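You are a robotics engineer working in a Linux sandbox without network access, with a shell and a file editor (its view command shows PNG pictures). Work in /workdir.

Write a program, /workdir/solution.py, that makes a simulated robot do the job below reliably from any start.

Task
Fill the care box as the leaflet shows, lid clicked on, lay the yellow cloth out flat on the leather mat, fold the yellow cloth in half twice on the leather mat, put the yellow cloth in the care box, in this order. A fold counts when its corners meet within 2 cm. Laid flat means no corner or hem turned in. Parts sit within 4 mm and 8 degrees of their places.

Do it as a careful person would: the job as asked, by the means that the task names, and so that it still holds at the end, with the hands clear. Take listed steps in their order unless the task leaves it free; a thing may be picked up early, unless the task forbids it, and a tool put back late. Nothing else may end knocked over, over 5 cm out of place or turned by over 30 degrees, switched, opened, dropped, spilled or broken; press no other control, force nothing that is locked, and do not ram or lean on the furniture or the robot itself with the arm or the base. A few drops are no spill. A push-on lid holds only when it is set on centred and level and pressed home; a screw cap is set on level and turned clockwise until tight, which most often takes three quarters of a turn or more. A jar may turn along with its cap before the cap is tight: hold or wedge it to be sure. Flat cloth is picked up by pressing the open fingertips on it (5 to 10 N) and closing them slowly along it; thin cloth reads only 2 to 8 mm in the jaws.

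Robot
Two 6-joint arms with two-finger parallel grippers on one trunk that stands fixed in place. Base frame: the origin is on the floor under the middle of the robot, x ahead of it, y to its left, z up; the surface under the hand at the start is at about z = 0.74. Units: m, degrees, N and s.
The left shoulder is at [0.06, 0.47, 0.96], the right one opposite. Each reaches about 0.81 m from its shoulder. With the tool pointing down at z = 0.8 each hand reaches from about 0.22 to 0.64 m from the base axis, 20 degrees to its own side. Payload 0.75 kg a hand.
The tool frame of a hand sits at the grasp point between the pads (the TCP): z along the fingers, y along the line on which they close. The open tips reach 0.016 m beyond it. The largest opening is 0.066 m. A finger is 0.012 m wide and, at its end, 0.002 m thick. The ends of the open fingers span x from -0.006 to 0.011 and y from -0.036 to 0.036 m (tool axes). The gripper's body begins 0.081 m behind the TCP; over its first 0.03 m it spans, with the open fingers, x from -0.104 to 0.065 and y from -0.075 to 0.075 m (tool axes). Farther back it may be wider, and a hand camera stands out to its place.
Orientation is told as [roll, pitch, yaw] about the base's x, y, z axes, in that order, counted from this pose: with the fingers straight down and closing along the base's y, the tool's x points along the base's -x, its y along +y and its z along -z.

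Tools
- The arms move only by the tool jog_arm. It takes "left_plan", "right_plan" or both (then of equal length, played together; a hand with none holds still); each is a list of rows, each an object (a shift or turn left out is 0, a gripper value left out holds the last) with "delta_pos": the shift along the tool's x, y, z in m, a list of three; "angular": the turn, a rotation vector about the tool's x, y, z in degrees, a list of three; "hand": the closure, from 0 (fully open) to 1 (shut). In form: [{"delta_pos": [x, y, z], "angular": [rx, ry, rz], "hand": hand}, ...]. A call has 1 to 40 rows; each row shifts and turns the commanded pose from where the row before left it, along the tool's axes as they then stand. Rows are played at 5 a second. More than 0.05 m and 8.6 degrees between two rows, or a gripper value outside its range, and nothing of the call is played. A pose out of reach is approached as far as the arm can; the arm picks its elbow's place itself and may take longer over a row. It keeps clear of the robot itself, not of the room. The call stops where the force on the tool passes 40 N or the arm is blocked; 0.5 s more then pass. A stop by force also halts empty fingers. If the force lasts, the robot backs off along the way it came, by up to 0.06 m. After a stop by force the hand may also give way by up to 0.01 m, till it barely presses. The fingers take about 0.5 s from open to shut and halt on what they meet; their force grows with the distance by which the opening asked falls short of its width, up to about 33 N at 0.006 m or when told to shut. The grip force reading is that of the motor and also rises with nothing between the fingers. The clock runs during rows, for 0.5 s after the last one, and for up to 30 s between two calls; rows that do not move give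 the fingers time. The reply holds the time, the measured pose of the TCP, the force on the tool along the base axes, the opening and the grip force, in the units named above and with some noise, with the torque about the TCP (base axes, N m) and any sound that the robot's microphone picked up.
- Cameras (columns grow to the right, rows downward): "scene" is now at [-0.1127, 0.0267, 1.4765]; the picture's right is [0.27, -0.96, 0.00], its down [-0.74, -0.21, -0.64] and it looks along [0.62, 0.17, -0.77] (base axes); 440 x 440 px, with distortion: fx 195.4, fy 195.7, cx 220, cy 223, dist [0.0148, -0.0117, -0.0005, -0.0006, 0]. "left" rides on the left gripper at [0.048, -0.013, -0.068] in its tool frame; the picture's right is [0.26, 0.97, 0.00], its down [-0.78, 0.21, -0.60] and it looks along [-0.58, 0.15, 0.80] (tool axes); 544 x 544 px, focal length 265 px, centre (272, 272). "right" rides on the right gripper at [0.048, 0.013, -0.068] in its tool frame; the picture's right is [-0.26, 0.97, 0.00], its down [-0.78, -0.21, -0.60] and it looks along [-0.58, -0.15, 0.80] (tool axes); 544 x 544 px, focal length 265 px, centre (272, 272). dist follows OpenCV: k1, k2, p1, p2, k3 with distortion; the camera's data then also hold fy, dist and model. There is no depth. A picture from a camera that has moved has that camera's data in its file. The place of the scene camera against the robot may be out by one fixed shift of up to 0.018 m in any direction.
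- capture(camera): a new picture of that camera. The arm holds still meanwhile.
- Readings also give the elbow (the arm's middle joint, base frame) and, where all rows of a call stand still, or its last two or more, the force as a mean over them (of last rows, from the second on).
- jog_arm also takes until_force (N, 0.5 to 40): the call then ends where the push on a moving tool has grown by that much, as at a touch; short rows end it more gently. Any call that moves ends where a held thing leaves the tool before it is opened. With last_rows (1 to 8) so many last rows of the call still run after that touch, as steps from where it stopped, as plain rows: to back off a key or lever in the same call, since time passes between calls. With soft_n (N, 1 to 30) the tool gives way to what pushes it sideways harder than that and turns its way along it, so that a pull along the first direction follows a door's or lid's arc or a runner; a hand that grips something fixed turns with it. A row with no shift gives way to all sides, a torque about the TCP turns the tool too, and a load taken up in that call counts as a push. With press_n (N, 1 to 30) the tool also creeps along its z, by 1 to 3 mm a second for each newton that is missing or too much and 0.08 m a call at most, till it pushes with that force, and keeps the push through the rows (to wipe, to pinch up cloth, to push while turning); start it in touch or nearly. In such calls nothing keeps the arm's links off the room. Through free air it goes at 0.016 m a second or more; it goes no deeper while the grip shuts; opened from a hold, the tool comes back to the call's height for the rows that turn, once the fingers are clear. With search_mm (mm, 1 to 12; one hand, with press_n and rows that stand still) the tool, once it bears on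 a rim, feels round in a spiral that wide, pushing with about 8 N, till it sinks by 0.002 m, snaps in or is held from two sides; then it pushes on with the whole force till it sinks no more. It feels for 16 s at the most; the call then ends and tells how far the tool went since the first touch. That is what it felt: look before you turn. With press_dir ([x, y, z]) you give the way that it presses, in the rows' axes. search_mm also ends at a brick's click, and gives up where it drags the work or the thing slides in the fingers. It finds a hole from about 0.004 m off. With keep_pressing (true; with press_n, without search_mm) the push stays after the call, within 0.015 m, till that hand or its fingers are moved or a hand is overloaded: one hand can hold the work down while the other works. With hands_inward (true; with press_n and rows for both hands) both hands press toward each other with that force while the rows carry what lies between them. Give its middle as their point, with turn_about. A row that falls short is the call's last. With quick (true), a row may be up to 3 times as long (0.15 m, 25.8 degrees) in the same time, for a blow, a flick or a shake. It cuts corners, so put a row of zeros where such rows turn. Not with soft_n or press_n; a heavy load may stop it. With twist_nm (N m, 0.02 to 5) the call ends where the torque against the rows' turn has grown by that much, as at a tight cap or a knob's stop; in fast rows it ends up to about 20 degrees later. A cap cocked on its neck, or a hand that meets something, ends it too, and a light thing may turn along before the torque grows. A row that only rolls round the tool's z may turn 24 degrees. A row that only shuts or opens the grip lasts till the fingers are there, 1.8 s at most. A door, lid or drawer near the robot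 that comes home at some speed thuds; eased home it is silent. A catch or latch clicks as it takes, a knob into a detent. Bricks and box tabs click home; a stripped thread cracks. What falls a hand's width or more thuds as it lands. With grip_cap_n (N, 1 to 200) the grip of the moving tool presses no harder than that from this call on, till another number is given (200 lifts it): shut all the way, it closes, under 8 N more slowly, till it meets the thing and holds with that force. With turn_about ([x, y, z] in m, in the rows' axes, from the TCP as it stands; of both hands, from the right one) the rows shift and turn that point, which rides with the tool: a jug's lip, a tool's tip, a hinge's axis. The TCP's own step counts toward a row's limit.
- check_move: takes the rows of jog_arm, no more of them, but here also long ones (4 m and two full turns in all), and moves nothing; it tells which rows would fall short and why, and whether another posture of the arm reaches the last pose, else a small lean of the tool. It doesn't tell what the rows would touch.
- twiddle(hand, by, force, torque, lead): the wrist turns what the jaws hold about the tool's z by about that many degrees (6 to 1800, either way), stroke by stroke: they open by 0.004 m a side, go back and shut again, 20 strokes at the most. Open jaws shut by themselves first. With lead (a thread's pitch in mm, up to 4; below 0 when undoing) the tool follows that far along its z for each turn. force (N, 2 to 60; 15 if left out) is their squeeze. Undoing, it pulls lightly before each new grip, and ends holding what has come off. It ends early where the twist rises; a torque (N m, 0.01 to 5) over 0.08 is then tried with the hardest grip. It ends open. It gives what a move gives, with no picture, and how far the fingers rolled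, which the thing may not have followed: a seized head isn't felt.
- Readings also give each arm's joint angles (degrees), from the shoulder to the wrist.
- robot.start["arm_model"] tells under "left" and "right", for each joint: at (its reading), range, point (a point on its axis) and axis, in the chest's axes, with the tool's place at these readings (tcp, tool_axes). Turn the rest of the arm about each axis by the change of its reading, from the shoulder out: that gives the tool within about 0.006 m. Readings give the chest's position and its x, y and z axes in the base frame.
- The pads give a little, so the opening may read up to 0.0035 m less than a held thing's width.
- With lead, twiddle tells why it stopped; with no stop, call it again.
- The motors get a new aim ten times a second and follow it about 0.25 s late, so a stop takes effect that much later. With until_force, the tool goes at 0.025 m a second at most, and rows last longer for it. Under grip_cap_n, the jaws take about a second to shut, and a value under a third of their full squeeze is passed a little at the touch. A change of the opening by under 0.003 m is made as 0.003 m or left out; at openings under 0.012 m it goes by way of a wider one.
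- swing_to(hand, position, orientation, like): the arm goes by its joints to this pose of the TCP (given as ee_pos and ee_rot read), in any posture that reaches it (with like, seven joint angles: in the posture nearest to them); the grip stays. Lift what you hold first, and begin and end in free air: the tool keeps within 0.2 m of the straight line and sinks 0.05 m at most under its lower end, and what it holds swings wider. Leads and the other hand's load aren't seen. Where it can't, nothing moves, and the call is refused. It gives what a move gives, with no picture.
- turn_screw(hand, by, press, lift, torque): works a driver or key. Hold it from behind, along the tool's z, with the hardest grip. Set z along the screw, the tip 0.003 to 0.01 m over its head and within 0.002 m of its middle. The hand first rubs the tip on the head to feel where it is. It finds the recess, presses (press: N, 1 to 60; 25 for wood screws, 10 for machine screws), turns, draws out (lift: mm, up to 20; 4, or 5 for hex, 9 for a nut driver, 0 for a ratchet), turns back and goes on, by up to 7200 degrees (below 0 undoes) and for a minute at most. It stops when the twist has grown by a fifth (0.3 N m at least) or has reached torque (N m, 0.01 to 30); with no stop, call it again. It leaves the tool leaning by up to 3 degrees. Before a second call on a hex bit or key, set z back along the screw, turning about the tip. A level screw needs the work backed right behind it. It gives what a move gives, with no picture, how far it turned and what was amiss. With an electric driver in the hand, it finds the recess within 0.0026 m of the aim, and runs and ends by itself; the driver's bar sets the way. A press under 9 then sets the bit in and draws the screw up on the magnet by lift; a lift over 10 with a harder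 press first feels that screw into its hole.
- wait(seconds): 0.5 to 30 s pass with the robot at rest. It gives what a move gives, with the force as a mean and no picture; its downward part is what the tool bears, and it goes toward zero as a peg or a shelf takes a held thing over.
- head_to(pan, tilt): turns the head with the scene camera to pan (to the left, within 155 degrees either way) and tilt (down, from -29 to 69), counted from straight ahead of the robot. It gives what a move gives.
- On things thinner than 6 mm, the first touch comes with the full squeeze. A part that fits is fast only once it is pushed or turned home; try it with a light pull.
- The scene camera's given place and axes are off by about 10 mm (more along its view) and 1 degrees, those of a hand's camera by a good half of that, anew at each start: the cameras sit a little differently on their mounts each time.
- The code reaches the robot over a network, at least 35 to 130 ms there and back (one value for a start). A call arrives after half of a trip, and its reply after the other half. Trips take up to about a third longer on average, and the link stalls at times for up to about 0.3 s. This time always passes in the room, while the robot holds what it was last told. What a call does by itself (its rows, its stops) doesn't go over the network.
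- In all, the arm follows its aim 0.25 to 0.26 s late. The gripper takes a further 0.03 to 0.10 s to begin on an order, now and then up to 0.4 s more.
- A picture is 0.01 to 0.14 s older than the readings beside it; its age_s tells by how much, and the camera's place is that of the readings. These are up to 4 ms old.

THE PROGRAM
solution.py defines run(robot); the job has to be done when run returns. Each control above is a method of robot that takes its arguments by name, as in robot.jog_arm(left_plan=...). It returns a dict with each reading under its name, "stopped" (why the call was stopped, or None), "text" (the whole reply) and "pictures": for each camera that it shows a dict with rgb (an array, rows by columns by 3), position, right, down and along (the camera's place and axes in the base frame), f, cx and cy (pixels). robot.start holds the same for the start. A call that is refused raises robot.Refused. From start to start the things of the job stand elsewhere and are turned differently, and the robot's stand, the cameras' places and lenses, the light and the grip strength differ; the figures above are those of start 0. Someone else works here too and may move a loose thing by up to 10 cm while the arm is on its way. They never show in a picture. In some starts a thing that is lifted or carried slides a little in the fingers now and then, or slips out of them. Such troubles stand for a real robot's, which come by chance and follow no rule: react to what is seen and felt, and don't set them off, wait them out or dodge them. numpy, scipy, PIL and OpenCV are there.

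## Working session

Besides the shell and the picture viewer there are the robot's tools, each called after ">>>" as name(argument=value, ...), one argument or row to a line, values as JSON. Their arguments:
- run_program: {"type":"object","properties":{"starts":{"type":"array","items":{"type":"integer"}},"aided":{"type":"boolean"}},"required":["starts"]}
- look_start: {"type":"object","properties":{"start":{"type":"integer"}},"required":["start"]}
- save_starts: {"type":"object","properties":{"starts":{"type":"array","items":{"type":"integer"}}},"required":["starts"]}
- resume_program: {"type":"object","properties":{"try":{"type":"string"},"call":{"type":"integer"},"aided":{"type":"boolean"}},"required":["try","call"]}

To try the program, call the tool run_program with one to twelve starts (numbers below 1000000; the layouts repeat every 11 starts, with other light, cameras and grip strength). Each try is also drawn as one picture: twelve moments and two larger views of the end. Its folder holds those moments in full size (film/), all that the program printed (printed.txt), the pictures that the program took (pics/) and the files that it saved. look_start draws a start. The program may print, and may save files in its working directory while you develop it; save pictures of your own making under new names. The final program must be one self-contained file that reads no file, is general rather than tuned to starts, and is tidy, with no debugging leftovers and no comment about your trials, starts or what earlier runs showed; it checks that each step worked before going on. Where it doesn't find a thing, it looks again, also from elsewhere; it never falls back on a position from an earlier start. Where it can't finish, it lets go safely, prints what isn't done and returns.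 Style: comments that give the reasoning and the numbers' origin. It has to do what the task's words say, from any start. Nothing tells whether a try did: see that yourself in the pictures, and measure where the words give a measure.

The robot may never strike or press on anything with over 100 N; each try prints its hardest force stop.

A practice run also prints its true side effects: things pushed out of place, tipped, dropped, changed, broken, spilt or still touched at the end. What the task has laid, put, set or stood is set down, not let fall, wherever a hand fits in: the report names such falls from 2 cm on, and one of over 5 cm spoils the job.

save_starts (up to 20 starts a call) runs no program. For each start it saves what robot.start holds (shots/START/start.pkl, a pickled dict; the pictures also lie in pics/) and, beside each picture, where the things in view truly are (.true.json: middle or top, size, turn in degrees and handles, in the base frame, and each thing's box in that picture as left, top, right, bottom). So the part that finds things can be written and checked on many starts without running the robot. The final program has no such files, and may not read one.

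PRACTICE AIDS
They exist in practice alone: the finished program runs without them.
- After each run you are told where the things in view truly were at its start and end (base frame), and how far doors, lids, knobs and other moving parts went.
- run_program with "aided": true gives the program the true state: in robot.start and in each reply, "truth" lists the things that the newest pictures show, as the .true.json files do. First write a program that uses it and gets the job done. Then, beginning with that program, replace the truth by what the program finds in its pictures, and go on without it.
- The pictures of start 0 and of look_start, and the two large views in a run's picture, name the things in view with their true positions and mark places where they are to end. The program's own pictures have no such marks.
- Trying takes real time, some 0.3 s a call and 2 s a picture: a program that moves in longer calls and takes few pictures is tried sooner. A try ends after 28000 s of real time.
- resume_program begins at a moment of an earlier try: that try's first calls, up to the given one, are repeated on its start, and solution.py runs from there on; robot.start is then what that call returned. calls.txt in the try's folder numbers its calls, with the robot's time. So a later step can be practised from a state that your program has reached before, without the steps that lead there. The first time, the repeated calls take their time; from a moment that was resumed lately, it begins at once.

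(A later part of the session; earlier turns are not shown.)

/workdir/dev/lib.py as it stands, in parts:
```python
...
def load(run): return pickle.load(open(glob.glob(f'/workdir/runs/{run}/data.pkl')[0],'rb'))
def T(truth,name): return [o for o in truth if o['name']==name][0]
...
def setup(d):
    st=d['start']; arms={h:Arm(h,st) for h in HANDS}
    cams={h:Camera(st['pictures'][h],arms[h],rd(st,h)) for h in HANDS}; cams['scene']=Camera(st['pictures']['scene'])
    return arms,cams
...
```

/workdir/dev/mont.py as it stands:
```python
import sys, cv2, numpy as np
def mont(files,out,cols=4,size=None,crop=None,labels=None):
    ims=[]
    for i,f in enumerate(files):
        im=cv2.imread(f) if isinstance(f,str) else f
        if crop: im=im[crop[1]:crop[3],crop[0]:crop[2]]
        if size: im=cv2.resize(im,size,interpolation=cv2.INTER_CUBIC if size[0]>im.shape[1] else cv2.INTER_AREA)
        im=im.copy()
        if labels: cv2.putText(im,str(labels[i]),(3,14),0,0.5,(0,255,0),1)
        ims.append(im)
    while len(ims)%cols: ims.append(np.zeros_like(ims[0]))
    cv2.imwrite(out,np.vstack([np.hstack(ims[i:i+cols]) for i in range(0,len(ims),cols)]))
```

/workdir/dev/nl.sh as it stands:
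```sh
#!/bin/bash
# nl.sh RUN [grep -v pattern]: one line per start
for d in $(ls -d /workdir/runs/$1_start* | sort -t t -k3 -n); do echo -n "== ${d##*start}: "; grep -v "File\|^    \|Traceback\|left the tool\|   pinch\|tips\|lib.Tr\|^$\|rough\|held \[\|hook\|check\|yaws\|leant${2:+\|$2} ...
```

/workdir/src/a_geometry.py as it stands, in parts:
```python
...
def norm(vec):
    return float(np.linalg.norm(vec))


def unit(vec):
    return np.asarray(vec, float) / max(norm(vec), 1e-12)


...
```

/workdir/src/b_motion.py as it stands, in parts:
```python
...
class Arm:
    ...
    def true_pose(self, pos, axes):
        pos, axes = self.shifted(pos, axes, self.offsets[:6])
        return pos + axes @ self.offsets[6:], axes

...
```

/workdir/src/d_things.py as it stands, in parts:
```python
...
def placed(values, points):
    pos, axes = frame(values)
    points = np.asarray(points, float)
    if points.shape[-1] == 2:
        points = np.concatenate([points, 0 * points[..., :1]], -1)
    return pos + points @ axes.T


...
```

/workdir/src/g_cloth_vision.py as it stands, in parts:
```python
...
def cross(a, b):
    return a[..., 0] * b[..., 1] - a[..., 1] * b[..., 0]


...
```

>>> run_program(
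  starts=[0,1,2,3,5,6,7,8,9,10,15,4],
  aided=true,
)

```text
start 0: the program ran to its end; ended at 93 s after 73 calls; force stops 0; side effects: none; picture: runs/110_start0/film.png
truly, at the start (base frame, m): care box middle [0.435, 0.39, 0.753], turned -28.0 degrees; polish tin middle [0.567, -0.036, 0.759], turned -91.0 degrees; polish brush middle [0.638, -0.175, 0.757], turned 77.0 degrees; polish tin lid middle [0.513, -0.116, 0.745], turned -83.0 degrees; yellow cloth middle [0.389, -0.132, 0.758], its own corners [[0.358, -0.022, 0.741], [0.364, -0.124, 0.741], [0.49, -0.228, 0.741], [0.319, -0.151, 0.741]], 24% lying open; leather mat top [0.455, 0.195, 0.742], turned -90.0 degrees; care box top [0.418, 0.357, 0.747], turned -28.0 degrees; long candle arm middle [0.31, -0.595, 0.769], turned -90.0 degrees; candlestick foot middle [0.49, -0.595, 0.819], turned -90.0 degrees; drip pan middle [0.41, -0.355, 0.745], turned -90.0 degrees; drip pan middle [0.315, -0.355, 0.745], turned -90.0 degrees
truly, at the end (base frame, m): care box middle [0.453, 0.504, 0.751], turned -90.0 degrees; polish tin middle [0.567, -0.036, 0.759], turned -91.0 degrees; polish brush middle [0.638, -0.175, 0.757], turned 77.0 degrees; polish tin lid middle [0.513, -0.116, 0.745], turned -83.0 degrees; yellow cloth middle [0.396, -0.147, 0.755], its own corners [[0.356, -0.021, 0.743], [0.364, -0.129, 0.741], [0.493, -0.202, 0.742], [0.31, -0.201, 0.741]], 27% lying open; short candle arm middle [0.585, -0.32, 0.767], turned -90.0 degrees; drip pan middle [0.5, -0.307, 0.745], turned -90.0 degrees; drip pan middle [0.41, -0.26, 0.745], turned -90.0 degrees; drip pan middle [0.41, -0.355, 0.745], turned -90.0 degrees; drip pan middle [0.315, -0.26, 0.745], turned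 -90.0 degrees; drip pan middle [0.315, -0.355, 0.745], turned -90.0 degrees; candlestick foot middle [0.49, -0.595, 0.819], turned -90.0 degrees; long candle arm middle [0.31, -0.595, 0.769], turned -90.0 degrees; candlestick leaflet middle [0.779, -0.595, 0.873], turned -90.0 degrees
Trouble('the cloth does not lie flat')

start 1: the program ran to its end; ended at 234 s after 143 calls; force stops 0; side effects: none; picture: runs/110_start1/film.png
truly, at the start (base frame, m): care box middle [0.425, 0.459, 0.752], turned 81.0 degrees; polish tin middle [0.517, -0.023, 0.759], turned -69.0 degrees; polish brush middle [0.651, -0.134, 0.757], turned 77.0 degrees; polish tin lid middle [0.557, -0.11, 0.745], turned 173.0 degrees; yellow cloth middle [0.389, -0.132, 0.758], its own corners [[0.358, -0.022, 0.741], [0.364, -0.124, 0.741], [0.49, -0.229, 0.741], [0.319, -0.151, 0.741]], 24% lying open; leather mat top [0.455, 0.195, 0.742], turned -90.0 degrees; care box top [0.461, 0.453, 0.746], turned 81.0 degrees; drip pan middle [0.315, -0.26, 0.745], turned -90.0 degrees; drip pan middle [0.41, -0.26, 0.745], turned -90.0 degrees; drip pan middle [0.315, -0.355, 0.745], turned -90.0 degrees; drip pan middle [0.5, -0.307, 0.745], turned -90.0 degrees; drip pan middle [0.41, -0.355, 0.745], turned -90.0 degrees; short candle arm middle [0.585, -0.32, 0.767], turned -90.0 degrees
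truly, at the end (base frame, m): care box middle [0.459, 0.499, 0.751], turned -92.0 degrees; polish tin middle [0.517, -0.023, 0.759], turned -69.0 degrees; polish brush middle [0.651, -0.134, 0.757], turned 77.0 degrees; polish tin lid middle [0.557, -0.11, 0.745], turned 173.0 degrees; yellow cloth middle [0.431, 0.295, 0.746], its own corners [[0.494, 0.363, 0.743], [0.504, 0.371, 0.745], [0.503, 0.371, 0.746], [0.487, 0.354, 0.743]], 28% lying open; leather mat top [0.455, 0.195, 0.742], turned -90.0 degrees; care box top [0.422, 0.501, 0.745], turned -92.0 degrees; drip pan middle [0.315, -0.355, 0.745], turned -90.0 degrees; drip pan middle [0.41, -0.355, 0.745], turned -90.0 degrees; long candle arm middle [0.31, -0.595, 0.769], turned -90.0 degrees; drip pan middle [0.315, -0.26, 0.745], turned -90.0 degrees; drip pan middle [0.41, -0.26, 0.745], turned -90.0 degrees; drip pan middle [0.5, -0.307, 0.745], turned -90.0 degrees; candlestick foot middle [0.49, -0.595, 0.819], turned -90.0 degrees; short candle arm middle [0.585, -0.32, 0.767], turned -90.0 degrees; care kit leaflet middle [0.821, 0.238, 0.873], turned -90.0 degrees

start 2: the program ran to its end; ended at 195 s after 114 calls; force stops 0; side effects: none; picture: runs/110_start2/film.png
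truly, at the start (base frame, m): care box middle [0.457, 0.382, 0.753], turned 84.0 degrees; polish tin middle [0.476, -0.088, 0.759], turned -104.0 degrees; polish brush middle [0.615, -0.075, 0.757], turned -3.0 degrees; polish tin lid middle [0.607, -0.167, 0.745], turned 68.0 degrees; yellow cloth middle [0.389, -0.132, 0.758], its own corners [[0.358, -0.022, 0.741], [0.364, -0.124, 0.741], [0.49, -0.229, 0.741], [0.319, -0.151, 0.741]], 24% lying open; leather mat top [0.455, 0.195, 0.742], turned -90.0 degrees; care box top [0.494, 0.378, 0.747], turned 84.0 degrees; drip pan middle [0.315, -0.26, 0.745], turned -90.0 degrees; drip pan middle [0.41, -0.26, 0.745], turned -90.0 degrees; drip pan middle [0.5, -0.307, 0.745], turned -90.0 degrees; drip pan middle [0.315, -0.355, 0.745], turned -90.0 degrees; drip pan middle [0.41, -0.355, 0.745], turned -90.0 degrees; short candle arm middle [0.585, -0.32, 0.767], turned -90.0 degrees
truly, at the end (base frame, m): care box middle [0.439, 0.5, 0.751], turned -91.0 degrees; polish tin middle [0.476, -0.088, 0.759], turned -104.0 degrees; polish brush middle [0.615, -0.075, 0.757], turned -3.0 degrees; polish tin lid middle [0.607, -0.167, 0.745], turned 68.0 degrees; yellow cloth middle [0.406, 0.18, 0.744], its own corners [[0.472, 0.337, 0.747], [0.475, 0.046, 0.743], [0.461, 0.023, 0.743], [0.471, 0.315, 0.743]], 51% lying open; leather mat top [0.455, 0.195, 0.742], turned -90.0 degrees; care box top [0.402, 0.501, 0.745], turned -91.0 degrees; drip pan middle [0.315, -0.355, 0.745], turned -90.0 degrees; drip pan middle [0.41, -0.355, 0.745], turned -90.0 degrees; long candle arm middle [0.31, -0.595, 0.769], turned -90.0 degrees; drip pan middle [0.315, -0.26, 0.745], turned -90.0 degrees; drip pan middle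 [0.41, -0.26, 0.745], turned -90.0 degrees; drip pan middle [0.5, -0.307, 0.745], turned -90.0 degrees; candlestick foot middle [0.49, -0.595, 0.819], turned -90.0 degrees; short candle arm middle [0.585, -0.32, 0.767], turned -90.0 degrees; care kit leaflet middle [0.798, 0.187, 0.873], turned -89.0 degrees
Miss('the first fold is uneven')

start 3: the program ran to its end; ended at 242 s after 148 calls; force stops 0; side effects: none; picture: runs/110_start3/film.png
truly, at the start (base frame, m): care box middle [0.387, 0.442, 0.752], turned -178.0 degrees; polish tin middle [0.661, 0.179, 0.76], turned -9.0 degrees; polish brush middle [0.559, -0.066, 0.757], turned -2.0 degrees; polish tin lid middle [0.614, -0.151, 0.745], turned 100.0 degrees; yellow cloth middle [0.389, -0.132, 0.758], its own corners [[0.358, -0.022, 0.741], [0.364, -0.124, 0.741], [0.49, -0.228, 0.741], [0.319, -0.151, 0.741]], 24% lying open; leather mat top [0.455, 0.195, 0.742], turned -90.0 degrees; care box top [0.385, 0.479, 0.746], turned -178.0 degrees; drip pan middle [0.315, -0.26, 0.745], turned -90.0 degrees; drip pan middle [0.41, -0.26, 0.745], turned -90.0 degrees; drip pan middle [0.5, -0.307, 0.745], turned -90.0 degrees; drip pan middle [0.315, -0.355, 0.745], turned -90.0 degrees; drip pan middle [0.41, -0.355, 0.745], turned -90.0 degrees; care kit leaflet middle [0.812, 0.159, 0.873], turned -87.0 degrees; short candle arm middle [0.585, -0.32, 0.767], turned -90.0 degrees
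truly, at the end (base frame, m): care box middle [0.456, 0.501, 0.751], turned -90.0 degrees; polish tin middle [0.661, 0.179, 0.76], turned -9.0 degrees; polish brush middle [0.559, -0.066, 0.757], turned -2.0 degrees; polish tin lid middle [0.614, -0.151, 0.745], turned 100.0 degrees; yellow cloth middle [0.423, 0.287, 0.747], its own corners [[0.496, 0.347, 0.743], [0.489, 0.34, 0.755], [0.482, 0.353, 0.781], [0.487, 0.337, 0.743]], 27% lying open; leather mat top [0.455, 0.195, 0.742], turned -90.0 degrees; care box top [0.419, 0.501, 0.745], turned -90.0 degrees; drip pan middle [0.315, -0.355, 0.745], turned -90.0 degrees; drip pan middle [0.41, -0.355, 0.745], turned -90.0 degrees; long candle arm middle [0.31, -0.595, 0.769], turned -90.0 degrees; drip pan middle [0.315, -0.26, 0.745], turned -90.0 degrees; drip pan middle [0.41, -0.26, 0.745], turned -90.0 degrees; drip pan middle [0.5, -0.307, 0.745], turned -90.0 degrees; candlestick foot middle [0.49, -0.595, 0.819], turned -90.0 degrees; short candle arm middle [0.585, -0.32, 0.767], turned -90.0 degrees; care kit leaflet middle [0.812, 0.159, 0.873], turned -87.0 degrees

start 5: the program ran to its end; ended at 257 s after 157 calls; force stops 0; side effects: none; picture: runs/110_start5/film.png
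truly, at the start (base frame, m): care box middle [0.471, 0.415, 0.753], turned -11.0 degrees; polish tin middle [0.521, -0.056, 0.759], turned 172.0 degrees; polish brush middle [0.608, -0.087, 0.757], turned 102.0 degrees; polish tin lid middle [0.522, -0.142, 0.745], turned 95.0 degrees; yellow cloth middle [0.389, -0.132, 0.758], its own corners [[0.358, -0.022, 0.741], [0.364, -0.124, 0.741], [0.49, -0.228, 0.741], [0.319, -0.151, 0.741]], 24% lying open; leather mat top [0.455, 0.195, 0.742], turned -90.0 degrees; care box top [0.464, 0.378, 0.747], turned -11.0 degrees; drip pan middle [0.315, -0.26, 0.745], turned -90.0 degrees; drip pan middle [0.41, -0.26, 0.745], turned -90.0 degrees; drip pan middle [0.315, -0.355, 0.745], turned -90.0 degrees; drip pan middle [0.5, -0.307, 0.745], turned -90.0 degrees; drip pan middle [0.41, -0.355, 0.745], turned -90.0 degrees; short candle arm middle [0.585, -0.32, 0.767], turned -90.0 degrees
truly, at the end (base frame, m): care box middle [0.448, 0.503, 0.751], turned -90.0 degrees; polish tin middle [0.521, -0.056, 0.759], turned 172.0 degrees; polish brush middle [0.608, -0.087, 0.757], turned 102.0 degrees; polish tin lid middle [0.522, -0.142, 0.745], turned 95.0 degrees; yellow cloth middle [0.425, 0.273, 0.747], its own corners [[0.5, 0.331, 0.745], [0.488, 0.334, 0.745], [0.495, 0.341, 0.746], [0.497, 0.32, 0.743]], 26% lying open; leather mat top [0.455, 0.195, 0.742], turned -90.0 degrees; care box top [0.411, 0.503, 0.745], turned -90.0 degrees; drip pan middle [0.315, -0.355, 0.745], turned -90.0 degrees; drip pan middle [0.41, -0.355, 0.745], turned -90.0 degrees; long candle arm middle [0.31, -0.595, 0.769], turned -90.0 degrees; drip pan middle [0.315, -0.26, 0.745], turned -90.0 degrees; drip pan middle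 [0.41, -0.26, 0.745], turned -90.0 degrees; drip pan middle [0.5, -0.307, 0.745], turned -90.0 degrees; candlestick foot middle [0.49, -0.595, 0.819], turned -90.0 degrees; short candle arm middle [0.585, -0.32, 0.767], turned -90.0 degrees; care kit leaflet middle [0.821, 0.158, 0.873], turned -92.0 degrees

start 6: the program ran to its end; ended at 192 s after 113 calls; force stops 0; side effects: none; picture: runs/110_start6/film.png
truly, at the start (base frame, m): care box middle [0.489, 0.421, 0.753], turned -162.0 degrees; polish tin middle [0.576, -0.02, 0.759], turned -97.0 degrees; polish brush middle [0.676, 0.196, 0.757], turned -101.0 degrees; polish tin lid middle [0.616, -0.114, 0.745], turned -123.0 degrees; yellow cloth middle [0.389, -0.132, 0.758], its own corners [[0.358, -0.022, 0.741], [0.364, -0.124, 0.741], [0.49, -0.229, 0.741], [0.319, -0.151, 0.741]], 24% lying open; leather mat top [0.455, 0.195, 0.742], turned -90.0 degrees; care box top [0.478, 0.456, 0.746], turned -162.0 degrees; long candle arm middle [0.31, -0.595, 0.769], turned -90.0 degrees; candlestick foot middle [0.49, -0.595, 0.819], turned -90.0 degrees; drip pan middle [0.41, -0.355, 0.745], turned -90.0 degrees; drip pan middle [0.315, -0.355, 0.745], turned -90.0 degrees; candlestick leaflet middle [0.779, -0.595, 0.873], turned -90.0 degrees; drip pan middle [0.5, -0.307, 0.745], turned -90.0 degrees
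truly, at the end (base frame, m): care box middle [0.452, 0.503, 0.751], turned -91.0 degrees; polish tin middle [0.576, -0.02, 0.759], turned -97.0 degrees; polish brush middle [0.676, 0.196, 0.757], turned -101.0 degrees; polish tin lid middle [0.616, -0.114, 0.745], turned -123.0 degrees; yellow cloth middle [0.414, 0.188, 0.744], its own corners [[0.486, 0.341, 0.743], [0.476, 0.048, 0.743], [0.461, 0.028, 0.743], [0.49, 0.317, 0.744]], 51% lying open; leather mat top [0.455, 0.195, 0.742], turned -90.0 degrees; care box top [0.415, 0.504, 0.745], turned -91.0 degrees; drip pan middle [0.315, -0.355, 0.745], turned -90.0 degrees; drip pan middle [0.41, -0.355, 0.745], turned -90.0 degrees; long candle arm middle [0.31, -0.595, 0.769], turned -90.0 degrees; drip pan middle [0.315, -0.26, 0.745], turned -90.0 degrees; drip pan middle [0.41, -0.26, 0.745], turned -90.0 degrees; drip pan middle [0.5, -0.307, 0.745], turned -90.0 degrees; candlestick foot middle [0.49, -0.595, 0.819], turned -90.0 degrees; short candle arm middle [0.585, -0.32, 0.767], turned -90.0 degrees; care kit leaflet middle [0.813, 0.153, 0.873], turned -90.0 degrees
Miss('the first fold is uneven')

start 7: the program ran to its end; ended at 201 s after 113 calls; force stops 0; side effects: none; picture: runs/110_start7/film.png
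truly, at the start (base frame, m): care box middle [0.454, 0.416, 0.753], turned 59.0 degrees; polish tin middle [0.493, -0.046, 0.759], turned -85.0 degrees; polish brush middle [0.628, -0.075, 0.757], turned -74.0 degrees; polish tin lid middle [0.661, 0.113, 0.747], turned 31.0 degrees; yellow cloth middle [0.389, -0.132, 0.758], its own corners [[0.358, -0.022, 0.741], [0.364, -0.124, 0.741], [0.49, -0.229, 0.741], [0.319, -0.151, 0.741]], 24% lying open; leather mat top [0.455, 0.195, 0.742], turned -90.0 degrees; care box top [0.486, 0.397, 0.747], turned 59.0 degrees; drip pan middle [0.315, -0.26, 0.745], turned -90.0 degrees; drip pan middle [0.41, -0.26, 0.745], turned -90.0 degrees; drip pan middle [0.315, -0.355, 0.745], turned -90.0 degrees; drip pan middle [0.41, -0.355, 0.745], turned -90.0 degrees; drip pan middle [0.5, -0.307, 0.745], turned -90.0 degrees
truly, at the end (base frame, m): care box middle [0.442, 0.503, 0.751], turned -90.0 degrees; polish tin middle [0.493, -0.046, 0.759], turned -85.0 degrees; polish brush middle [0.628, -0.075, 0.757], turned -74.0 degrees; polish tin lid middle [0.661, 0.113, 0.747], turned 31.0 degrees; yellow cloth middle [0.407, 0.195, 0.744], its own corners [[0.487, 0.344, 0.747], [0.461, 0.051, 0.743], [0.452, 0.035, 0.743], [0.483, 0.327, 0.743]], 51% lying open; leather mat top [0.455, 0.195, 0.742], turned -90.0 degrees; care box top [0.405, 0.503, 0.745], turned -90.0 degrees; drip pan middle [0.315, -0.355, 0.745], turned -90.0 degrees; drip pan middle [0.41, -0.355, 0.745], turned -90.0 degrees; long candle arm middle [0.31, -0.595, 0.769], turned -90.0 degrees; drip pan middle [0.315, -0.26, 0.745], turned -90.0 degrees; drip pan middle [0.41, -0.26, 0.745], turned -90.0 degrees; drip pan middle [0.5,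 -0.307, 0.745], turned -90.0 degrees; candlestick foot middle [0.49, -0.595, 0.819], turned -90.0 degrees; short candle arm middle [0.585, -0.32, 0.767], turned -90.0 degrees; care kit leaflet middle [0.809, 0.185, 0.873], turned -90.0 degrees
Miss('the first fold is uneven')

start 8: the program ran to its end; ended at 252 s after 150 calls; force stops 0; side effects: none; picture: runs/110_start8/film.png
truly, at the start (base frame, m): care box middle [0.537, 0.444, 0.753], turned -9.0 degrees; polish tin middle [0.483, -0.009, 0.759], turned 81.0 degrees; polish brush middle [0.625, 0.081, 0.759], turned 124.0 degrees; polish tin lid middle [0.615, -0.061, 0.745], turned -85.0 degrees; yellow cloth middle [0.389, -0.082, 0.758], its own corners [[0.358, 0.028, 0.741], [0.364, -0.074, 0.741], [0.49, -0.179, 0.741], [0.319, -0.101, 0.741]], 24% lying open; leather mat top [0.455, 0.245, 0.742], turned -90.0 degrees; care box top [0.531, 0.408, 0.747], turned -9.0 degrees; drip pan middle [0.315, -0.21, 0.745], turned -90.0 degrees; drip pan middle [0.41, -0.21, 0.745], turned -90.0 degrees; care kit leaflet middle [0.805, 0.309, 0.873], turned -87.0 degrees; drip pan middle [0.315, -0.305, 0.745], turned -90.0 degrees; drip pan middle [0.41, -0.305, 0.745], turned -90.0 degrees
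truly, at the end (base frame, m): care box middle [0.454, 0.553, 0.751], turned -90.0 degrees; polish tin middle [0.483, -0.009, 0.759], turned 81.0 degrees; polish brush middle [0.625, 0.081, 0.759], turned 124.0 degrees; polish tin lid middle [0.615, -0.061, 0.745], turned -85.0 degrees; yellow cloth middle [0.438, 0.36, 0.75], its own corners [[0.507, 0.423, 0.747], [0.509, 0.414, 0.747], [0.497, 0.422, 0.749], [0.505, 0.409, 0.743]], 24% lying open; leather mat top [0.455, 0.245, 0.742], turned -90.0 degrees; care box top [0.417, 0.553, 0.745], turned -90.0 degrees; long candle arm middle [0.31, -0.545, 0.769], turned -90.0 degrees; drip pan middle [0.315, -0.305, 0.745], turned -90.0 degrees; drip pan middle [0.41, -0.305, 0.745], turned -90.0 degrees; candlestick foot middle [0.49, -0.545, 0.819], turned -90.0 degrees; care kit leaflet middle [0.805, 0.309, 0.873], turned -87.0 degrees; drip pan middle [0.315, -0.21, 0.745], turned -90.0 degrees; drip pan middle [0.41, -0.21, 0.745], turned -90.0 degrees; drip pan middle [0.5, -0.257, 0.745], turned -90.0 degrees; short candle arm middle [0.585, -0.27, 0.767], turned -90.0 degrees

start 9: the program ran to its end; ended at 248 s after 152 calls; force stops 0; side effects: none; picture: runs/110_start9/film.png
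truly, at the start (base frame, m): care box middle [0.414, 0.419, 0.753], turned 177.0 degrees; polish tin middle [0.59, -0.036, 0.759], turned -91.0 degrees; polish brush middle [0.645, -0.203, 0.757], turned -90.0 degrees; polish tin lid middle [0.522, -0.143, 0.745], turned 49.0 degrees; yellow cloth middle [0.389, -0.132, 0.758], its own corners [[0.358, -0.022, 0.741], [0.364, -0.124, 0.741], [0.49, -0.229, 0.741], [0.319, -0.151, 0.741]], 24% lying open; leather mat top [0.455, 0.195, 0.742], turned -90.0 degrees; care box top [0.416, 0.456, 0.746], turned 177.0 degrees; long candle arm middle [0.31, -0.595, 0.769], turned -90.0 degrees; candlestick foot middle [0.49, -0.595, 0.819], turned -90.0 degrees; care kit leaflet middle [0.771, 0.144, 0.873], turned -89.0 degrees; drip pan middle [0.41, -0.355, 0.745], turned -90.0 degrees; drip pan middle [0.315, -0.355, 0.745], turned -90.0 degrees
truly, at the end (base frame, m): care box middle [0.444, 0.503, 0.751], turned -90.0 degrees; polish tin middle [0.59, -0.036, 0.759], turned -91.0 degrees; polish brush middle [0.645, -0.203, 0.757], turned -90.0 degrees; polish tin lid middle [0.522, -0.143, 0.745], turned 49.0 degrees; yellow cloth middle [0.417, 0.268, 0.746], its own corners [[0.487, 0.339, 0.744], [0.481, 0.339, 0.746], [0.481, 0.339, 0.747], [0.486, 0.33, 0.743]], 26% lying open; leather mat top [0.455, 0.195, 0.742], turned -90.0 degrees; care box top [0.407, 0.503, 0.745], turned -90.0 degrees; drip pan middle [0.315, -0.355, 0.745], turned -90.0 degrees; drip pan middle [0.41, -0.355, 0.745], turned -90.0 degrees; long candle arm middle [0.31, -0.595, 0.769], turned -90.0 degrees; drip pan middle [0.315, -0.26, 0.745], turned -90.0 degrees; drip pan middle [0.41, -0.26, 0.745], turned -90.0 degrees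; care kit leaflet middle [0.771, 0.144, 0.873], turned -89.0 degrees; drip pan middle [0.5, -0.307, 0.745], turned -90.0 degrees; candlestick foot middle [0.49, -0.595, 0.819], turned -90.0 degrees; short candle arm middle [0.585, -0.32, 0.767], turned -90.0 degrees

start 10: the program ran to its end; ended at 234 s after 148 calls; force stops 0; side effects: none; picture: runs/110_start10/film.png
truly, at the start (base frame, m): care box middle [0.491, 0.42, 0.753], turned -123.0 degrees; polish tin middle [0.479, -0.052, 0.759], turned 141.0 degrees; polish brush middle [0.599, -0.077, 0.757], turned -94.0 degrees; polish tin lid middle [0.688, -0.198, 0.745], turned -65.0 degrees; yellow cloth middle [0.389, -0.132, 0.758], its own corners [[0.358, -0.022, 0.741], [0.364, -0.124, 0.741], [0.49, -0.229, 0.741], [0.319, -0.151, 0.741]], 24% lying open; leather mat top [0.455, 0.195, 0.742], turned -90.0 degrees; care box top [0.46, 0.441, 0.746], turned -123.0 degrees; drip pan middle [0.315, -0.26, 0.745], turned -90.0 degrees; drip pan middle [0.41, -0.26, 0.745], turned -90.0 degrees; drip pan middle [0.5, -0.307, 0.745], turned -90.0 degrees; drip pan middle [0.315, -0.355, 0.745], turned -90.0 degrees; drip pan middle [0.41, -0.355, 0.745], turned -90.0 degrees; short candle arm middle [0.585, -0.32, 0.767], turned -90.0 degrees
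truly, at the end (base frame, m): care box middle [0.448, 0.504, 0.751], turned -91.0 degrees; polish tin middle [0.479, -0.052, 0.759], turned 141.0 degrees; polish brush middle [0.599, -0.077, 0.757], turned -94.0 degrees; polish tin lid middle [0.688, -0.198, 0.745], turned -65.0 degrees; yellow cloth middle [0.421, 0.325, 0.748], its own corners [[0.487, 0.392, 0.745], [0.473, 0.395, 0.75], [0.456, 0.391, 0.774], [0.482, 0.379, 0.743]], 25% lying open; leather mat top [0.455, 0.195, 0.742], turned -90.0 degrees; care box top [0.411, 0.504, 0.745], turned -91.0 degrees; drip pan middle [0.315, -0.355, 0.745], turned -90.0 degrees; drip pan middle [0.41, -0.355, 0.745], turned -90.0 degrees; long candle arm middle [0.31, -0.595, 0.769], turned -90.0 degrees; drip pan middle [0.315, -0.26, 0.745], turned -90.0 degrees; drip pan middle [0.41, -0.26, 0.745], turned -90.0 degrees; drip pan middle [0.5, -0.307, 0.745], turned -90.0 degrees; care kit leaflet middle [0.8, 0.261, 0.873], turned -88.0 degrees; candlestick foot middle [0.49, -0.595, 0.819], turned -90.0 degrees; short candle arm middle [0.585, -0.32, 0.767], turned -90.0 degrees

start 15: the program ran to its end; ended at 135 s after 93 calls; force stops 0; side effects: none; picture: runs/110_start15/film.png
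truly, at the start (base frame, m): care box middle [0.489, 0.428, 0.752], turned -101.0 degrees; polish tin middle [0.465, -0.044, 0.759], turned -2.0 degrees; polish brush middle [0.68, -0.155, 0.757], turned -9.0 degrees; polish tin lid middle [0.568, -0.142, 0.745], turned 91.0 degrees; yellow cloth middle [0.389, -0.132, 0.758], its own corners [[0.358, -0.022, 0.741], [0.364, -0.124, 0.741], [0.49, -0.229, 0.741], [0.319, -0.151, 0.741]], 24% lying open; leather mat top [0.455, 0.195, 0.742], turned -90.0 degrees; care box top [0.453, 0.435, 0.746], turned -101.0 degrees; drip pan middle [0.315, -0.26, 0.745], turned -90.0 degrees; drip pan middle [0.41, -0.26, 0.745], turned -90.0 degrees; drip pan middle [0.315, -0.355, 0.745], turned -90.0 degrees
truly, at the end (base frame, m): care box middle [0.441, 0.503, 0.751], turned -90.0 degrees; polish tin middle [0.465, -0.044, 0.759], turned -2.0 degrees; polish brush middle [0.68, -0.155, 0.757], turned -9.0 degrees; polish tin lid middle [0.568, -0.142, 0.745], turned 91.0 degrees; yellow cloth middle [0.429, 0.197, 0.743], its own corners [[0.594, 0.327, 0.746], [0.547, 0.04, 0.743], [0.264, 0.069, 0.744], [0.304, 0.355, 0.743]], 97% lying open; leather mat top [0.455, 0.195, 0.742], turned -90.0 degrees; care box top [0.404, 0.504, 0.745], turned -90.0 degrees; drip pan middle [0.315, -0.355, 0.745], turned -90.0 degrees; drip pan middle [0.41, -0.355, 0.745], turned -90.0 degrees; long candle arm middle [0.31, -0.595, 0.769], turned -90.0 degrees; drip pan middle [0.315, -0.26, 0.745], turned -90.0 degrees; drip pan middle [0.41, -0.26, 0.745], turned -90.0 degrees; drip pan middle [0.5, -0.307, 0.745], turned -90.0 degrees; candlestick foot middle [0.49, -0.595, 0.819], turned -90.0 degrees; short candle arm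 middle [0.585, -0.32, 0.767], turned -90.0 degrees
Trouble('the cloth does not lie flat')

start 4: the program ran to its end; ended at 134 s after 87 calls; force stops 0; side effects: none; picture: runs/110_start4/film.png
truly, at the start (base frame, m): care box middle [0.489, 0.428, 0.752], turned -101.0 degrees; polish tin middle [0.465, -0.044, 0.759], turned -2.0 degrees; polish brush middle [0.68, -0.155, 0.757], turned -9.0 degrees; polish tin lid middle [0.568, -0.142, 0.745], turned 91.0 degrees; yellow cloth middle [0.389, -0.132, 0.758], its own corners [[0.358, -0.022, 0.741], [0.364, -0.124, 0.741], [0.49, -0.229, 0.741], [0.319, -0.151, 0.741]], 24% lying open; leather mat top [0.455, 0.195, 0.742], turned -90.0 degrees; care box top [0.453, 0.435, 0.746], turned -101.0 degrees; long candle arm middle [0.31, -0.595, 0.769], turned -90.0 degrees; candlestick foot middle [0.49, -0.595, 0.819], turned -90.0 degrees
truly, at the end (base frame, m): care box middle [0.444, 0.503, 0.751], turned -89.0 degrees; polish tin middle [0.465, -0.044, 0.759], turned -2.0 degrees; polish brush middle [0.68, -0.155, 0.757], turned -9.0 degrees; polish tin lid middle [0.568, -0.142, 0.745], turned 91.0 degrees; yellow cloth middle [0.42, 0.171, 0.744], its own corners [[0.54, 0.321, 0.746], [0.561, 0.036, 0.743], [0.273, 0.041, 0.743], [0.264, 0.289, 0.743]], 89% lying open; leather mat top [0.455, 0.195, 0.742], turned -90.0 degrees; care box top [0.407, 0.503, 0.745], turned -89.0 degrees; drip pan middle [0.315, -0.355, 0.745], turned -90.0 degrees; drip pan middle [0.41, -0.355, 0.745], turned -90.0 degrees; long candle arm middle [0.31, -0.595, 0.769], turned -90.0 degrees; drip pan middle [0.315, -0.26, 0.745], turned -90.0 degrees; drip pan middle [0.41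, -0.26, 0.745], turned -90.0 degrees; drip pan middle [0.5, -0.307, 0.745], turned -90.0 degrees; candlestick foot middle [0.49, -0.595, 0.819], turned -90.0 degrees; short candle arm middle [0.585, -0.32, 0.767], turned -90.0 degrees
Trouble('the cloth does not lie flat')
```

```bash
cd /workdir; dev/nl.sh 110 | sed "s/'ts': (0,0.45,0.6,1),//; s/DA [^ ]* //g; s/ top / t/g; s/|[0-9]* P /|/g; s/TRUE//g" | cut -c1-700;  python3 dev/at.py 110 twice 6 0.31 0.17 0.54 0.39 0.00075
```

```text
== 0: r[487,-226]T w2|l[326,-168]T w|l[310,-197]T|l[309,-197]T|67 a corner of the cloth was not gripped|
== 1: r[494,-221]T w28|l[332,-166]T w2
   83 flat 0.962 [284,284,294,285] [417,393] [98,110,93,109] [427,196] -2  0.97 z750 [284,286,287,292,395,418] w2 w32
   109 once 0.487 [134,297,148,302] [331,330] [93,103,90,83] [414,206] -4  0.5 z759 [9,11]|109 {'leans': (0,45,0,0),'a': 0.07,'short': 0.008} w54|shut BA [-42,-284,-3] CA [-48,-291,-5] t764|0.4 BA [-30,-205,74] CA [-35,-208,76] t848|0.7 BA [-19,-117,75] CA [-25,-118,72] t849|1.0 BA [-7,-63,2] CA [-11,-65,-2] t782|free BA [10,6,2] CA [8,5,2] t760|wiped BA [10,8,2] CA [9,8,3] t759
   143 twice 0.261 [152,146,136,157] [208,209] [94,96,102,100] [426,303] 3  0.28 z759 [1,11,12,13,23,24]|
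== 2: r[495,-230]T w21|l[333,-169]T w19
   86 flat 0.959 [280,289,293,284] [417,393] [99,107,95,109] [436,180] 0  0.97 z751 [282,284,291,291,394,417] w21 w21
   114 once 0.497 [121,312,145,288] [331,324] [102,116,93,105] [416,180] 2  0.51 z760 [22,27]|lib.Miss: the first fold is uneven|
== 3: r[491,-223]T w23|l[330,-170]T w23
   86 flat 0.969 [285,287,289,286] [415,396] [98,110,104,107] [424,192] -1  0.98 z750 [285,285,289,292,396,417] w19 w23
   113 once 0.492 [130,300,144,303] [331,331] [101,112,97,81] [410,201] -5  0.51 z769 [10,13]|113 {'leans': (0,45,0,0),'a': 0.055,'short': 0.008} w23|shut BA [-62,-275,35] CA [-53,-270,21] t780|0.4 BA [-42,-160,98] CA [-37,-175,93] t842|0.7 BA [-26,-77,103] CA [-23,-85,97] t848|1.0 BA [-17,-27,30] CA [-15,-36,33] t780|free BA [-14,-29,13] CA [-17,-36,36] t780|wiped BA [-7,-7,12] CA [-14,6,38] t781
   148 twice 0.252 [142,151,133,155] [207,204] [95,108,82,104] [418,294] -2  0.27 z781 [4,10,13,15,15,17]|
== 4: r[498,-227]T w27|l[341,-173]T w2
   87 flat 0.878 [287,281,279,249] [385,390] [100,102,98,103] [432,171] 2  0.89 z772 [248,278,286,288,387,390]|
== 5: r[497,-223]T w22|l[334,-167]T w86
   95 flat 0.968 [284,287,294,285] [417,396] [100,108,94,108] [433,196] -4  0.97 z751 [285,287,290,293,398,418] w22 w22
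   122 once 0.496 [128,305,146,289] [324,329] [121,103,91,98] [411,197] -7  0.51 z767 [11,16]|122 {'leans': (0,45,0,0),'a': 0.07,'short': 0.008} w22|shut BA [-65,-276,9] CA [-89,-285,-4] t783|0.4 BA [-63,-124,44] CA [-43,-168,84] t831|0.7 BA [-13,-67,76] CA [-26,-93,87] t842|1.0 BA [-12,-4,10] CA [-20,-43,26] t773|free BA [-12,0,-1] CA [-24,-5,-1] t776|wiped BA [-12,3,0] CA [-5,10,1] t764
   157 twice 0.244 [150,151,138,131] [198,205] [100,95,118,96] [424,277] -8  0.26 z764 [10,11,11,12,17,21]|
== 6: r[490,-228]T w22|l[331,-169]T w19
   87 flat 0.970 [284,288,295,284] [420,394] [102,110,93,104] [433,186] -1  0.96 z751 [284,285,290,293,394,420] w22 w2
   113 once 0.492 [113,312,140,295] [328,329] [112,120,105,108] [417,191] 0  0.51 z769 [24,25]|lib.Miss: the first fold is uneven|
== 7: r[499,-225]T w21|l[334,-169]T w21
   86 flat 0.969 [281,290,294,287] [420,394] [97,112,93,108] [439,194] -4  0.97 z751 [284,287,291,291,397,419] w18 w2
   113 once 0.494 [115,310,148,291] [328,327] [114,119,95,99] [418,199] -2  0.51 z769 [17,18]|lib.Miss: the first fold is uneven|
== 8: r[492,-171]T w2|l[326,-110]T w23
   86 flat 0.967 [285,285,294,284] [418,394] [101,111,93,104] [426,242] -1  0.98 z751 [284,285,287,293,394,418] w2 w23|107 SHORT|109 SHORT
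   114 once 0.497 [123,307,148,288] [327,326] [104,117,93,96] [418,251] -6  0.51 z759 [15,19]|114 {'leans': (0,67,0,0),'a': 0.07,'short': 0.008} w2|shut BA [-56,-285,-4] CA [-74,-290,3] t769|0.4 BA [-33,-195,84] CA [-45,-187,97] t844|0.7 BA [-30,-126,83] CA [-35,-118,86] t860|1.0 BA [-2,-43,27] CA [-13,-44,31] t787|free BA [-5,-23,19] CA [-16,-24,20] t786|wiped BA [2,-9,0] CA [-10,-1,2] t785
   150 twice 0.231 [151,151,146,111] [186,208] [118,86,96,98] [432,363] -2  0.24 z785 [6,9,10,14,14,15]|
== 9: r[491,-229]T w2|l[336,-177]T w2
   89 flat 0.960 [281,285,290,287] [414,395] [100,111,104,101] [431,185] -1  0.97 z752 [282,287,291,293,396,419] w31 w2
   117 once 0.494 [139,302,142,288] [328,325] [96,100,104,103] [416,190] -2  0.51 z754 [9,12]|117 {'leans': (0,45,0,0),'a': 0.07,'short': 0.008} w27|shut BA [-36,-284,16] CA [-44,-291,2] t769|0.4 BA [-23,-168,92] CA [-33,-173,105] t848|0.7 BA [-18,-77,108] CA [-30,-104,118] t861|1.0 BA [-23,-19,37] CA [-27,-56,49] t792|free BA [-13,-1,4] CA [-10,-5,11] t767|wiped BA [-6,0,2] CA [-6,0,3] t761
   152 twice 0.249 [147,151,143,138] [201,208] [103,94,97,113] [419,265] -1  0.26 z761 [0,6,6,9,10,10]|
== 10: r[493,-228]T w21|l[329,-164]T w21
   85 flat 0.969 [283,287,294,288] [418,397] [98,111,92,107] [430,192] -5  0.97 z751 [284,289,289,291,397,417] w2 w21
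   112 once 0.490 [124,302,146,296] [327,329] [105,118,95,88] [409,197] -4  0.51 z768 [14,14]|112 {'leans': (0,67,0,0),'a': 0.055,'short': 0.008} w72|shut BA [-45,-278,15] CA [-66,-270,22] t769|0.4 BA [-33,-142,65] CA [-44,-161,91] t849|0.7 BA [-7,-69,106] CA [-23,-86,107] t853|1.0 BA [-8,-18,40] CA [-20,-39,36] t786|free BA [-10,12,2] CA [-31,-3,29] t780|wiped BA [-14,3,5] CA [-31,-1,29] t785
   148 twice 0.234 [152,130,144,126] [193,198] [100,106,119,98] [422,322] 3  0.25 z785 [14,14,17,18,29,31]|
== 15: r[498,-228]T w21|l[336,-170]T w21
   93 flat 0.971 [284,289,293,288] [418,397] [97,109,95,105] [441,198] -6  0.97 z751 [284,289,291,291,398,419]|
6
```

View /workdir/dev/m.png

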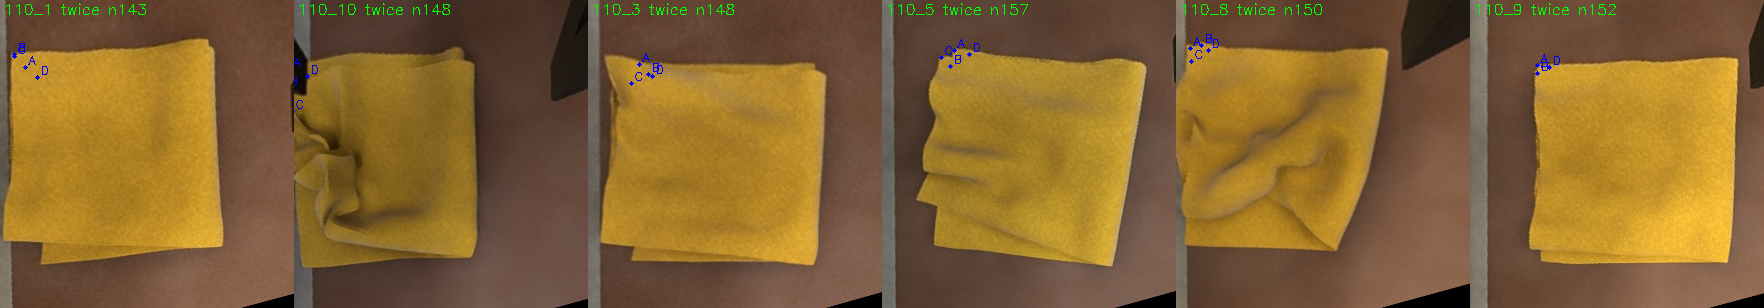

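```bash
cd /workdir && cat > dev/t_f1.py <<'E'
import sys,re; sys.path.insert(0,'/workdir/dev')
from lib import *
rows=[]
for r in [q for a in sys.argv[1].split(',') for q in sorted(glob.glob(f'/workdir/runs/{a}_start*'))]:
    N=[l.split() for l in open(r+'/notes.txt')]; r=r.split('/')[-1]
    once=[int(l[0]) for l in N if len(l)>1 and l[1]=='once'][:1]
    if not once: continue
    flat=[int(l[0]) for l in N if len(l)>1 and l[1]=='flat' and int(l[0])<once[0]][-1]
    W=[(int(l[0]),float(l[2])) for l in N if len(l)>1 and l[1]=='width' and flat<int(l[0])<once[0]]
    d=load(r); arms,_=setup(d); m=d['cal']['mat']; dy=0.05*(int(r.split('start')[1])%11==8)
    for h in HANDS: arms[h].offsets=d['cal']['off'][h]
    def cor(n):
        p=[p for p in d['pics'] if p['n']<=n and any(o['name']=='yellow cloth' for o in p['truth'] or [])][-1]; c=T(p['truth'],'yellow cloth')
        return np.array([placed(m,np.array(q)-[0.455,0.195+dy,0.742]) for q in c['own_corners']]),c['top_z']
    F,_=cor(flat); O,top=cor(once[0]); out=[]
    for h,(n,w),(i,j) in zip(HANDS,W,((0,3),(1,2))):
        L=[l for l in d['log'] if l['h']==h and l['n']<=n and 'press_n' in l['o'] and l['n']>flat]
        u=unit(F[i]-F[j]); v=np.cross(UP,u)*(-1 if h=='left' else 1); mid=(F[i]+F[j])/2
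        tips=[(lambda p,A:p+A@PAD)(*arms[h].true_pose(*l['read'])) for l in (L[0],L[-1])]
        out+=[(tips[0]-mid)@u,(tips[1]-mid)@u,(tips[1]-mid)@v,w]
    left=unit(O[0]+O[3]-O[1]-O[2]); ah=np.cross(left,UP)
    g=[(O[3]-O[0])@ah,(O[3]-O[0])@left,(O[2]-O[1])@ah,(O[2]-O[1])@left]
    print(r.ljust(12),'skew',round(1000*(norm(F[0]-F[2])-norm(F[1]-F[3]))),'L',(1000*np.array(out[:4])).round(1),'R',(1000*np.array(out[4:])).round(1),'DA,CB',(1000*np.array(g)).round(),'top',top)
E
python3 dev/t_f1.py 105,108,109,110; python3 dev/at.py 110 once 5 0.3 0.0 0.54 0.38 0.001
```

```text
105_start10  skew 19 L [-0.5  0.8 14.7  2.1] R [ 0.6  3.4 22.7  2.1] DA,CB [ -2. -15. -10. -17.] top 0.769
105_start15  skew 18 L [ 2.2  4.  17.2  2.1] R [ 5.9  7.9 28.7  3.5] DA,CB [ -2.  -6.   2. -10.] top 0.754
105_start2   skew 22 L [ 1.6  2.4 14.8  2.1] R [ 4.8  6.7 25.   2.1] DA,CB [  1. -18. -11. -21.] top 0.764
105_start3   skew 19 L [ 2.2  4.  16.9  1.9] R [ 5.9  7.6 24.5  2.3] DA,CB [ -1. -16.  -4. -17.] top 0.765
105_start4   skew 23 L [ 2.4  3.1 13.   2. ] R [ 5.7  7.4 24.9  2. ] DA,CB [-5. -7.  7. -9.] top 0.755
105_start7   skew 22 L [ 2.3  4.2 14.7  2. ] R [ 4.4  6.2 29.1  2. ] DA,CB [ -0.  -9.  19. -11.] top 0.758
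105_start8   skew 19 L [ 0.3  1.8 12.5  2. ] R [ 7.   7.7 27.5  2. ] DA,CB [-6. -5.  5. -9.] top 0.759
105_start9   skew 18 L [ 3.6  4.9 18.   2. ] R [ 5.8  7.4 28.1  2. ] DA,CB [ -2.  -5.   6. -11.] top 0.753
108_start1   skew 22 L [ 3.3  5.7 13.3  2. ] R [ 4.2  4.  23.2  3.6] DA,CB [ -8.  -9.   1. -10.] top 0.756
108_start2   skew 18 L [2.4 3.4 7.8 2.1] R [ 1.7  2.9 28.6  2.1] DA,CB [ -3. -20. -10. -11.] top 0.756
108_start3   skew 16 L [ 1.9  2.5 11.   2.3] R [ 3.1  2.5 25.   2.3] DA,CB [-3. -5.  1. -8.] top 0.756
108_start8   skew 18 L [1.4 2.6 9.1 2. ] R [ 4.2  9.7 31.9  2.6] DA,CB [ -4.  -7.  34. -16.] top 0.77
109_start1   skew 22 L [ 3.9  7.1 12.9  1.8] R [ 4.9 10.4 28.7  2. ] DA,CB [ -6.  -8.   2. -10.] top 0.754
109_start2   skew 18 L [ 1.2  1.3 10.   2.1] R [ 3.4  5.4 23.5  2.1] DA,CB [ -1.  -7.  -1. -10.] top 0.753
109_start3   skew 21 L [ 1.8  3.2 12.2  2.3] R [ 6.7  9.3 25.   1.9] DA,CB [-8. -7. -0. -7.] top 0.757
109_start4   skew 24 L [1.8 1.4 9.3 2. ] R [ 5.8  8.9 24.1  4.7] DA,CB [ -2. -12.  11. -12.] top 0.758
109_start5   skew 21 L [ 4.3  6.4 13.9  2.2] R [ 5.1  6.4 21.2  3.6] DA,CB [ -4.  -9.   7. -10.] top 0.755
110_start1   skew 23 L [2.3 2.1 8.6 2. ] R [ 6.8  6.5 26.1  3.2] DA,CB [-8. -8.  2. -9.] top 0.759
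110_start10  skew 20 L [ 0.3 -0.  10.9  2. ] R [ 2.3  3.5 19.6  2.1] DA,CB [ -6. -13.  -4. -14.] top 0.768
110_start2   skew 23 L [ 1.1  3.7 12.2  2.1] R [ 4.2  5.6 25.8  2.1] DA,CB [ -1. -22. -14. -23.] top 0.76
110_start3   skew 21 L [1.6 2.2 7.5 1.9] R [ 3.6  3.6 25.4  2.3] DA,CB [ -8. -10.  -3.  -9.] top 0.769
110_start5   skew 20 L [ 0.9  2.9 10.6  2.2] R [ 3.9  3.7 25.5  2.2] DA,CB [ -1. -11.  -1. -16.] top 0.767
110_start6   skew 26 L [0.9 1.8 7.6 2.2] R [ 3.3  5.9 22.   2. ] DA,CB [  6. -24. -14. -21.] top 0.769
110_start7   skew 22 L [1.6 1.6 8.5 1.8] R [ 3.5  4.5 24.4  2. ] DA,CB [ -2. -17.  -7. -17.] top 0.769
110_start8   skew 24 L [5.3 5.6 8.7 2. ] R [ 4.4  5.6 24.   2.3] DA,CB [ -1. -15.  -9. -17.] top 0.759
110_start9   skew 23 L [ 2.8  3.4 12.   3.1] R [ 5.7  6.4 28.7  2. ] DA,CB [  0.  -9.   2. -12.] top 0.754
9
```

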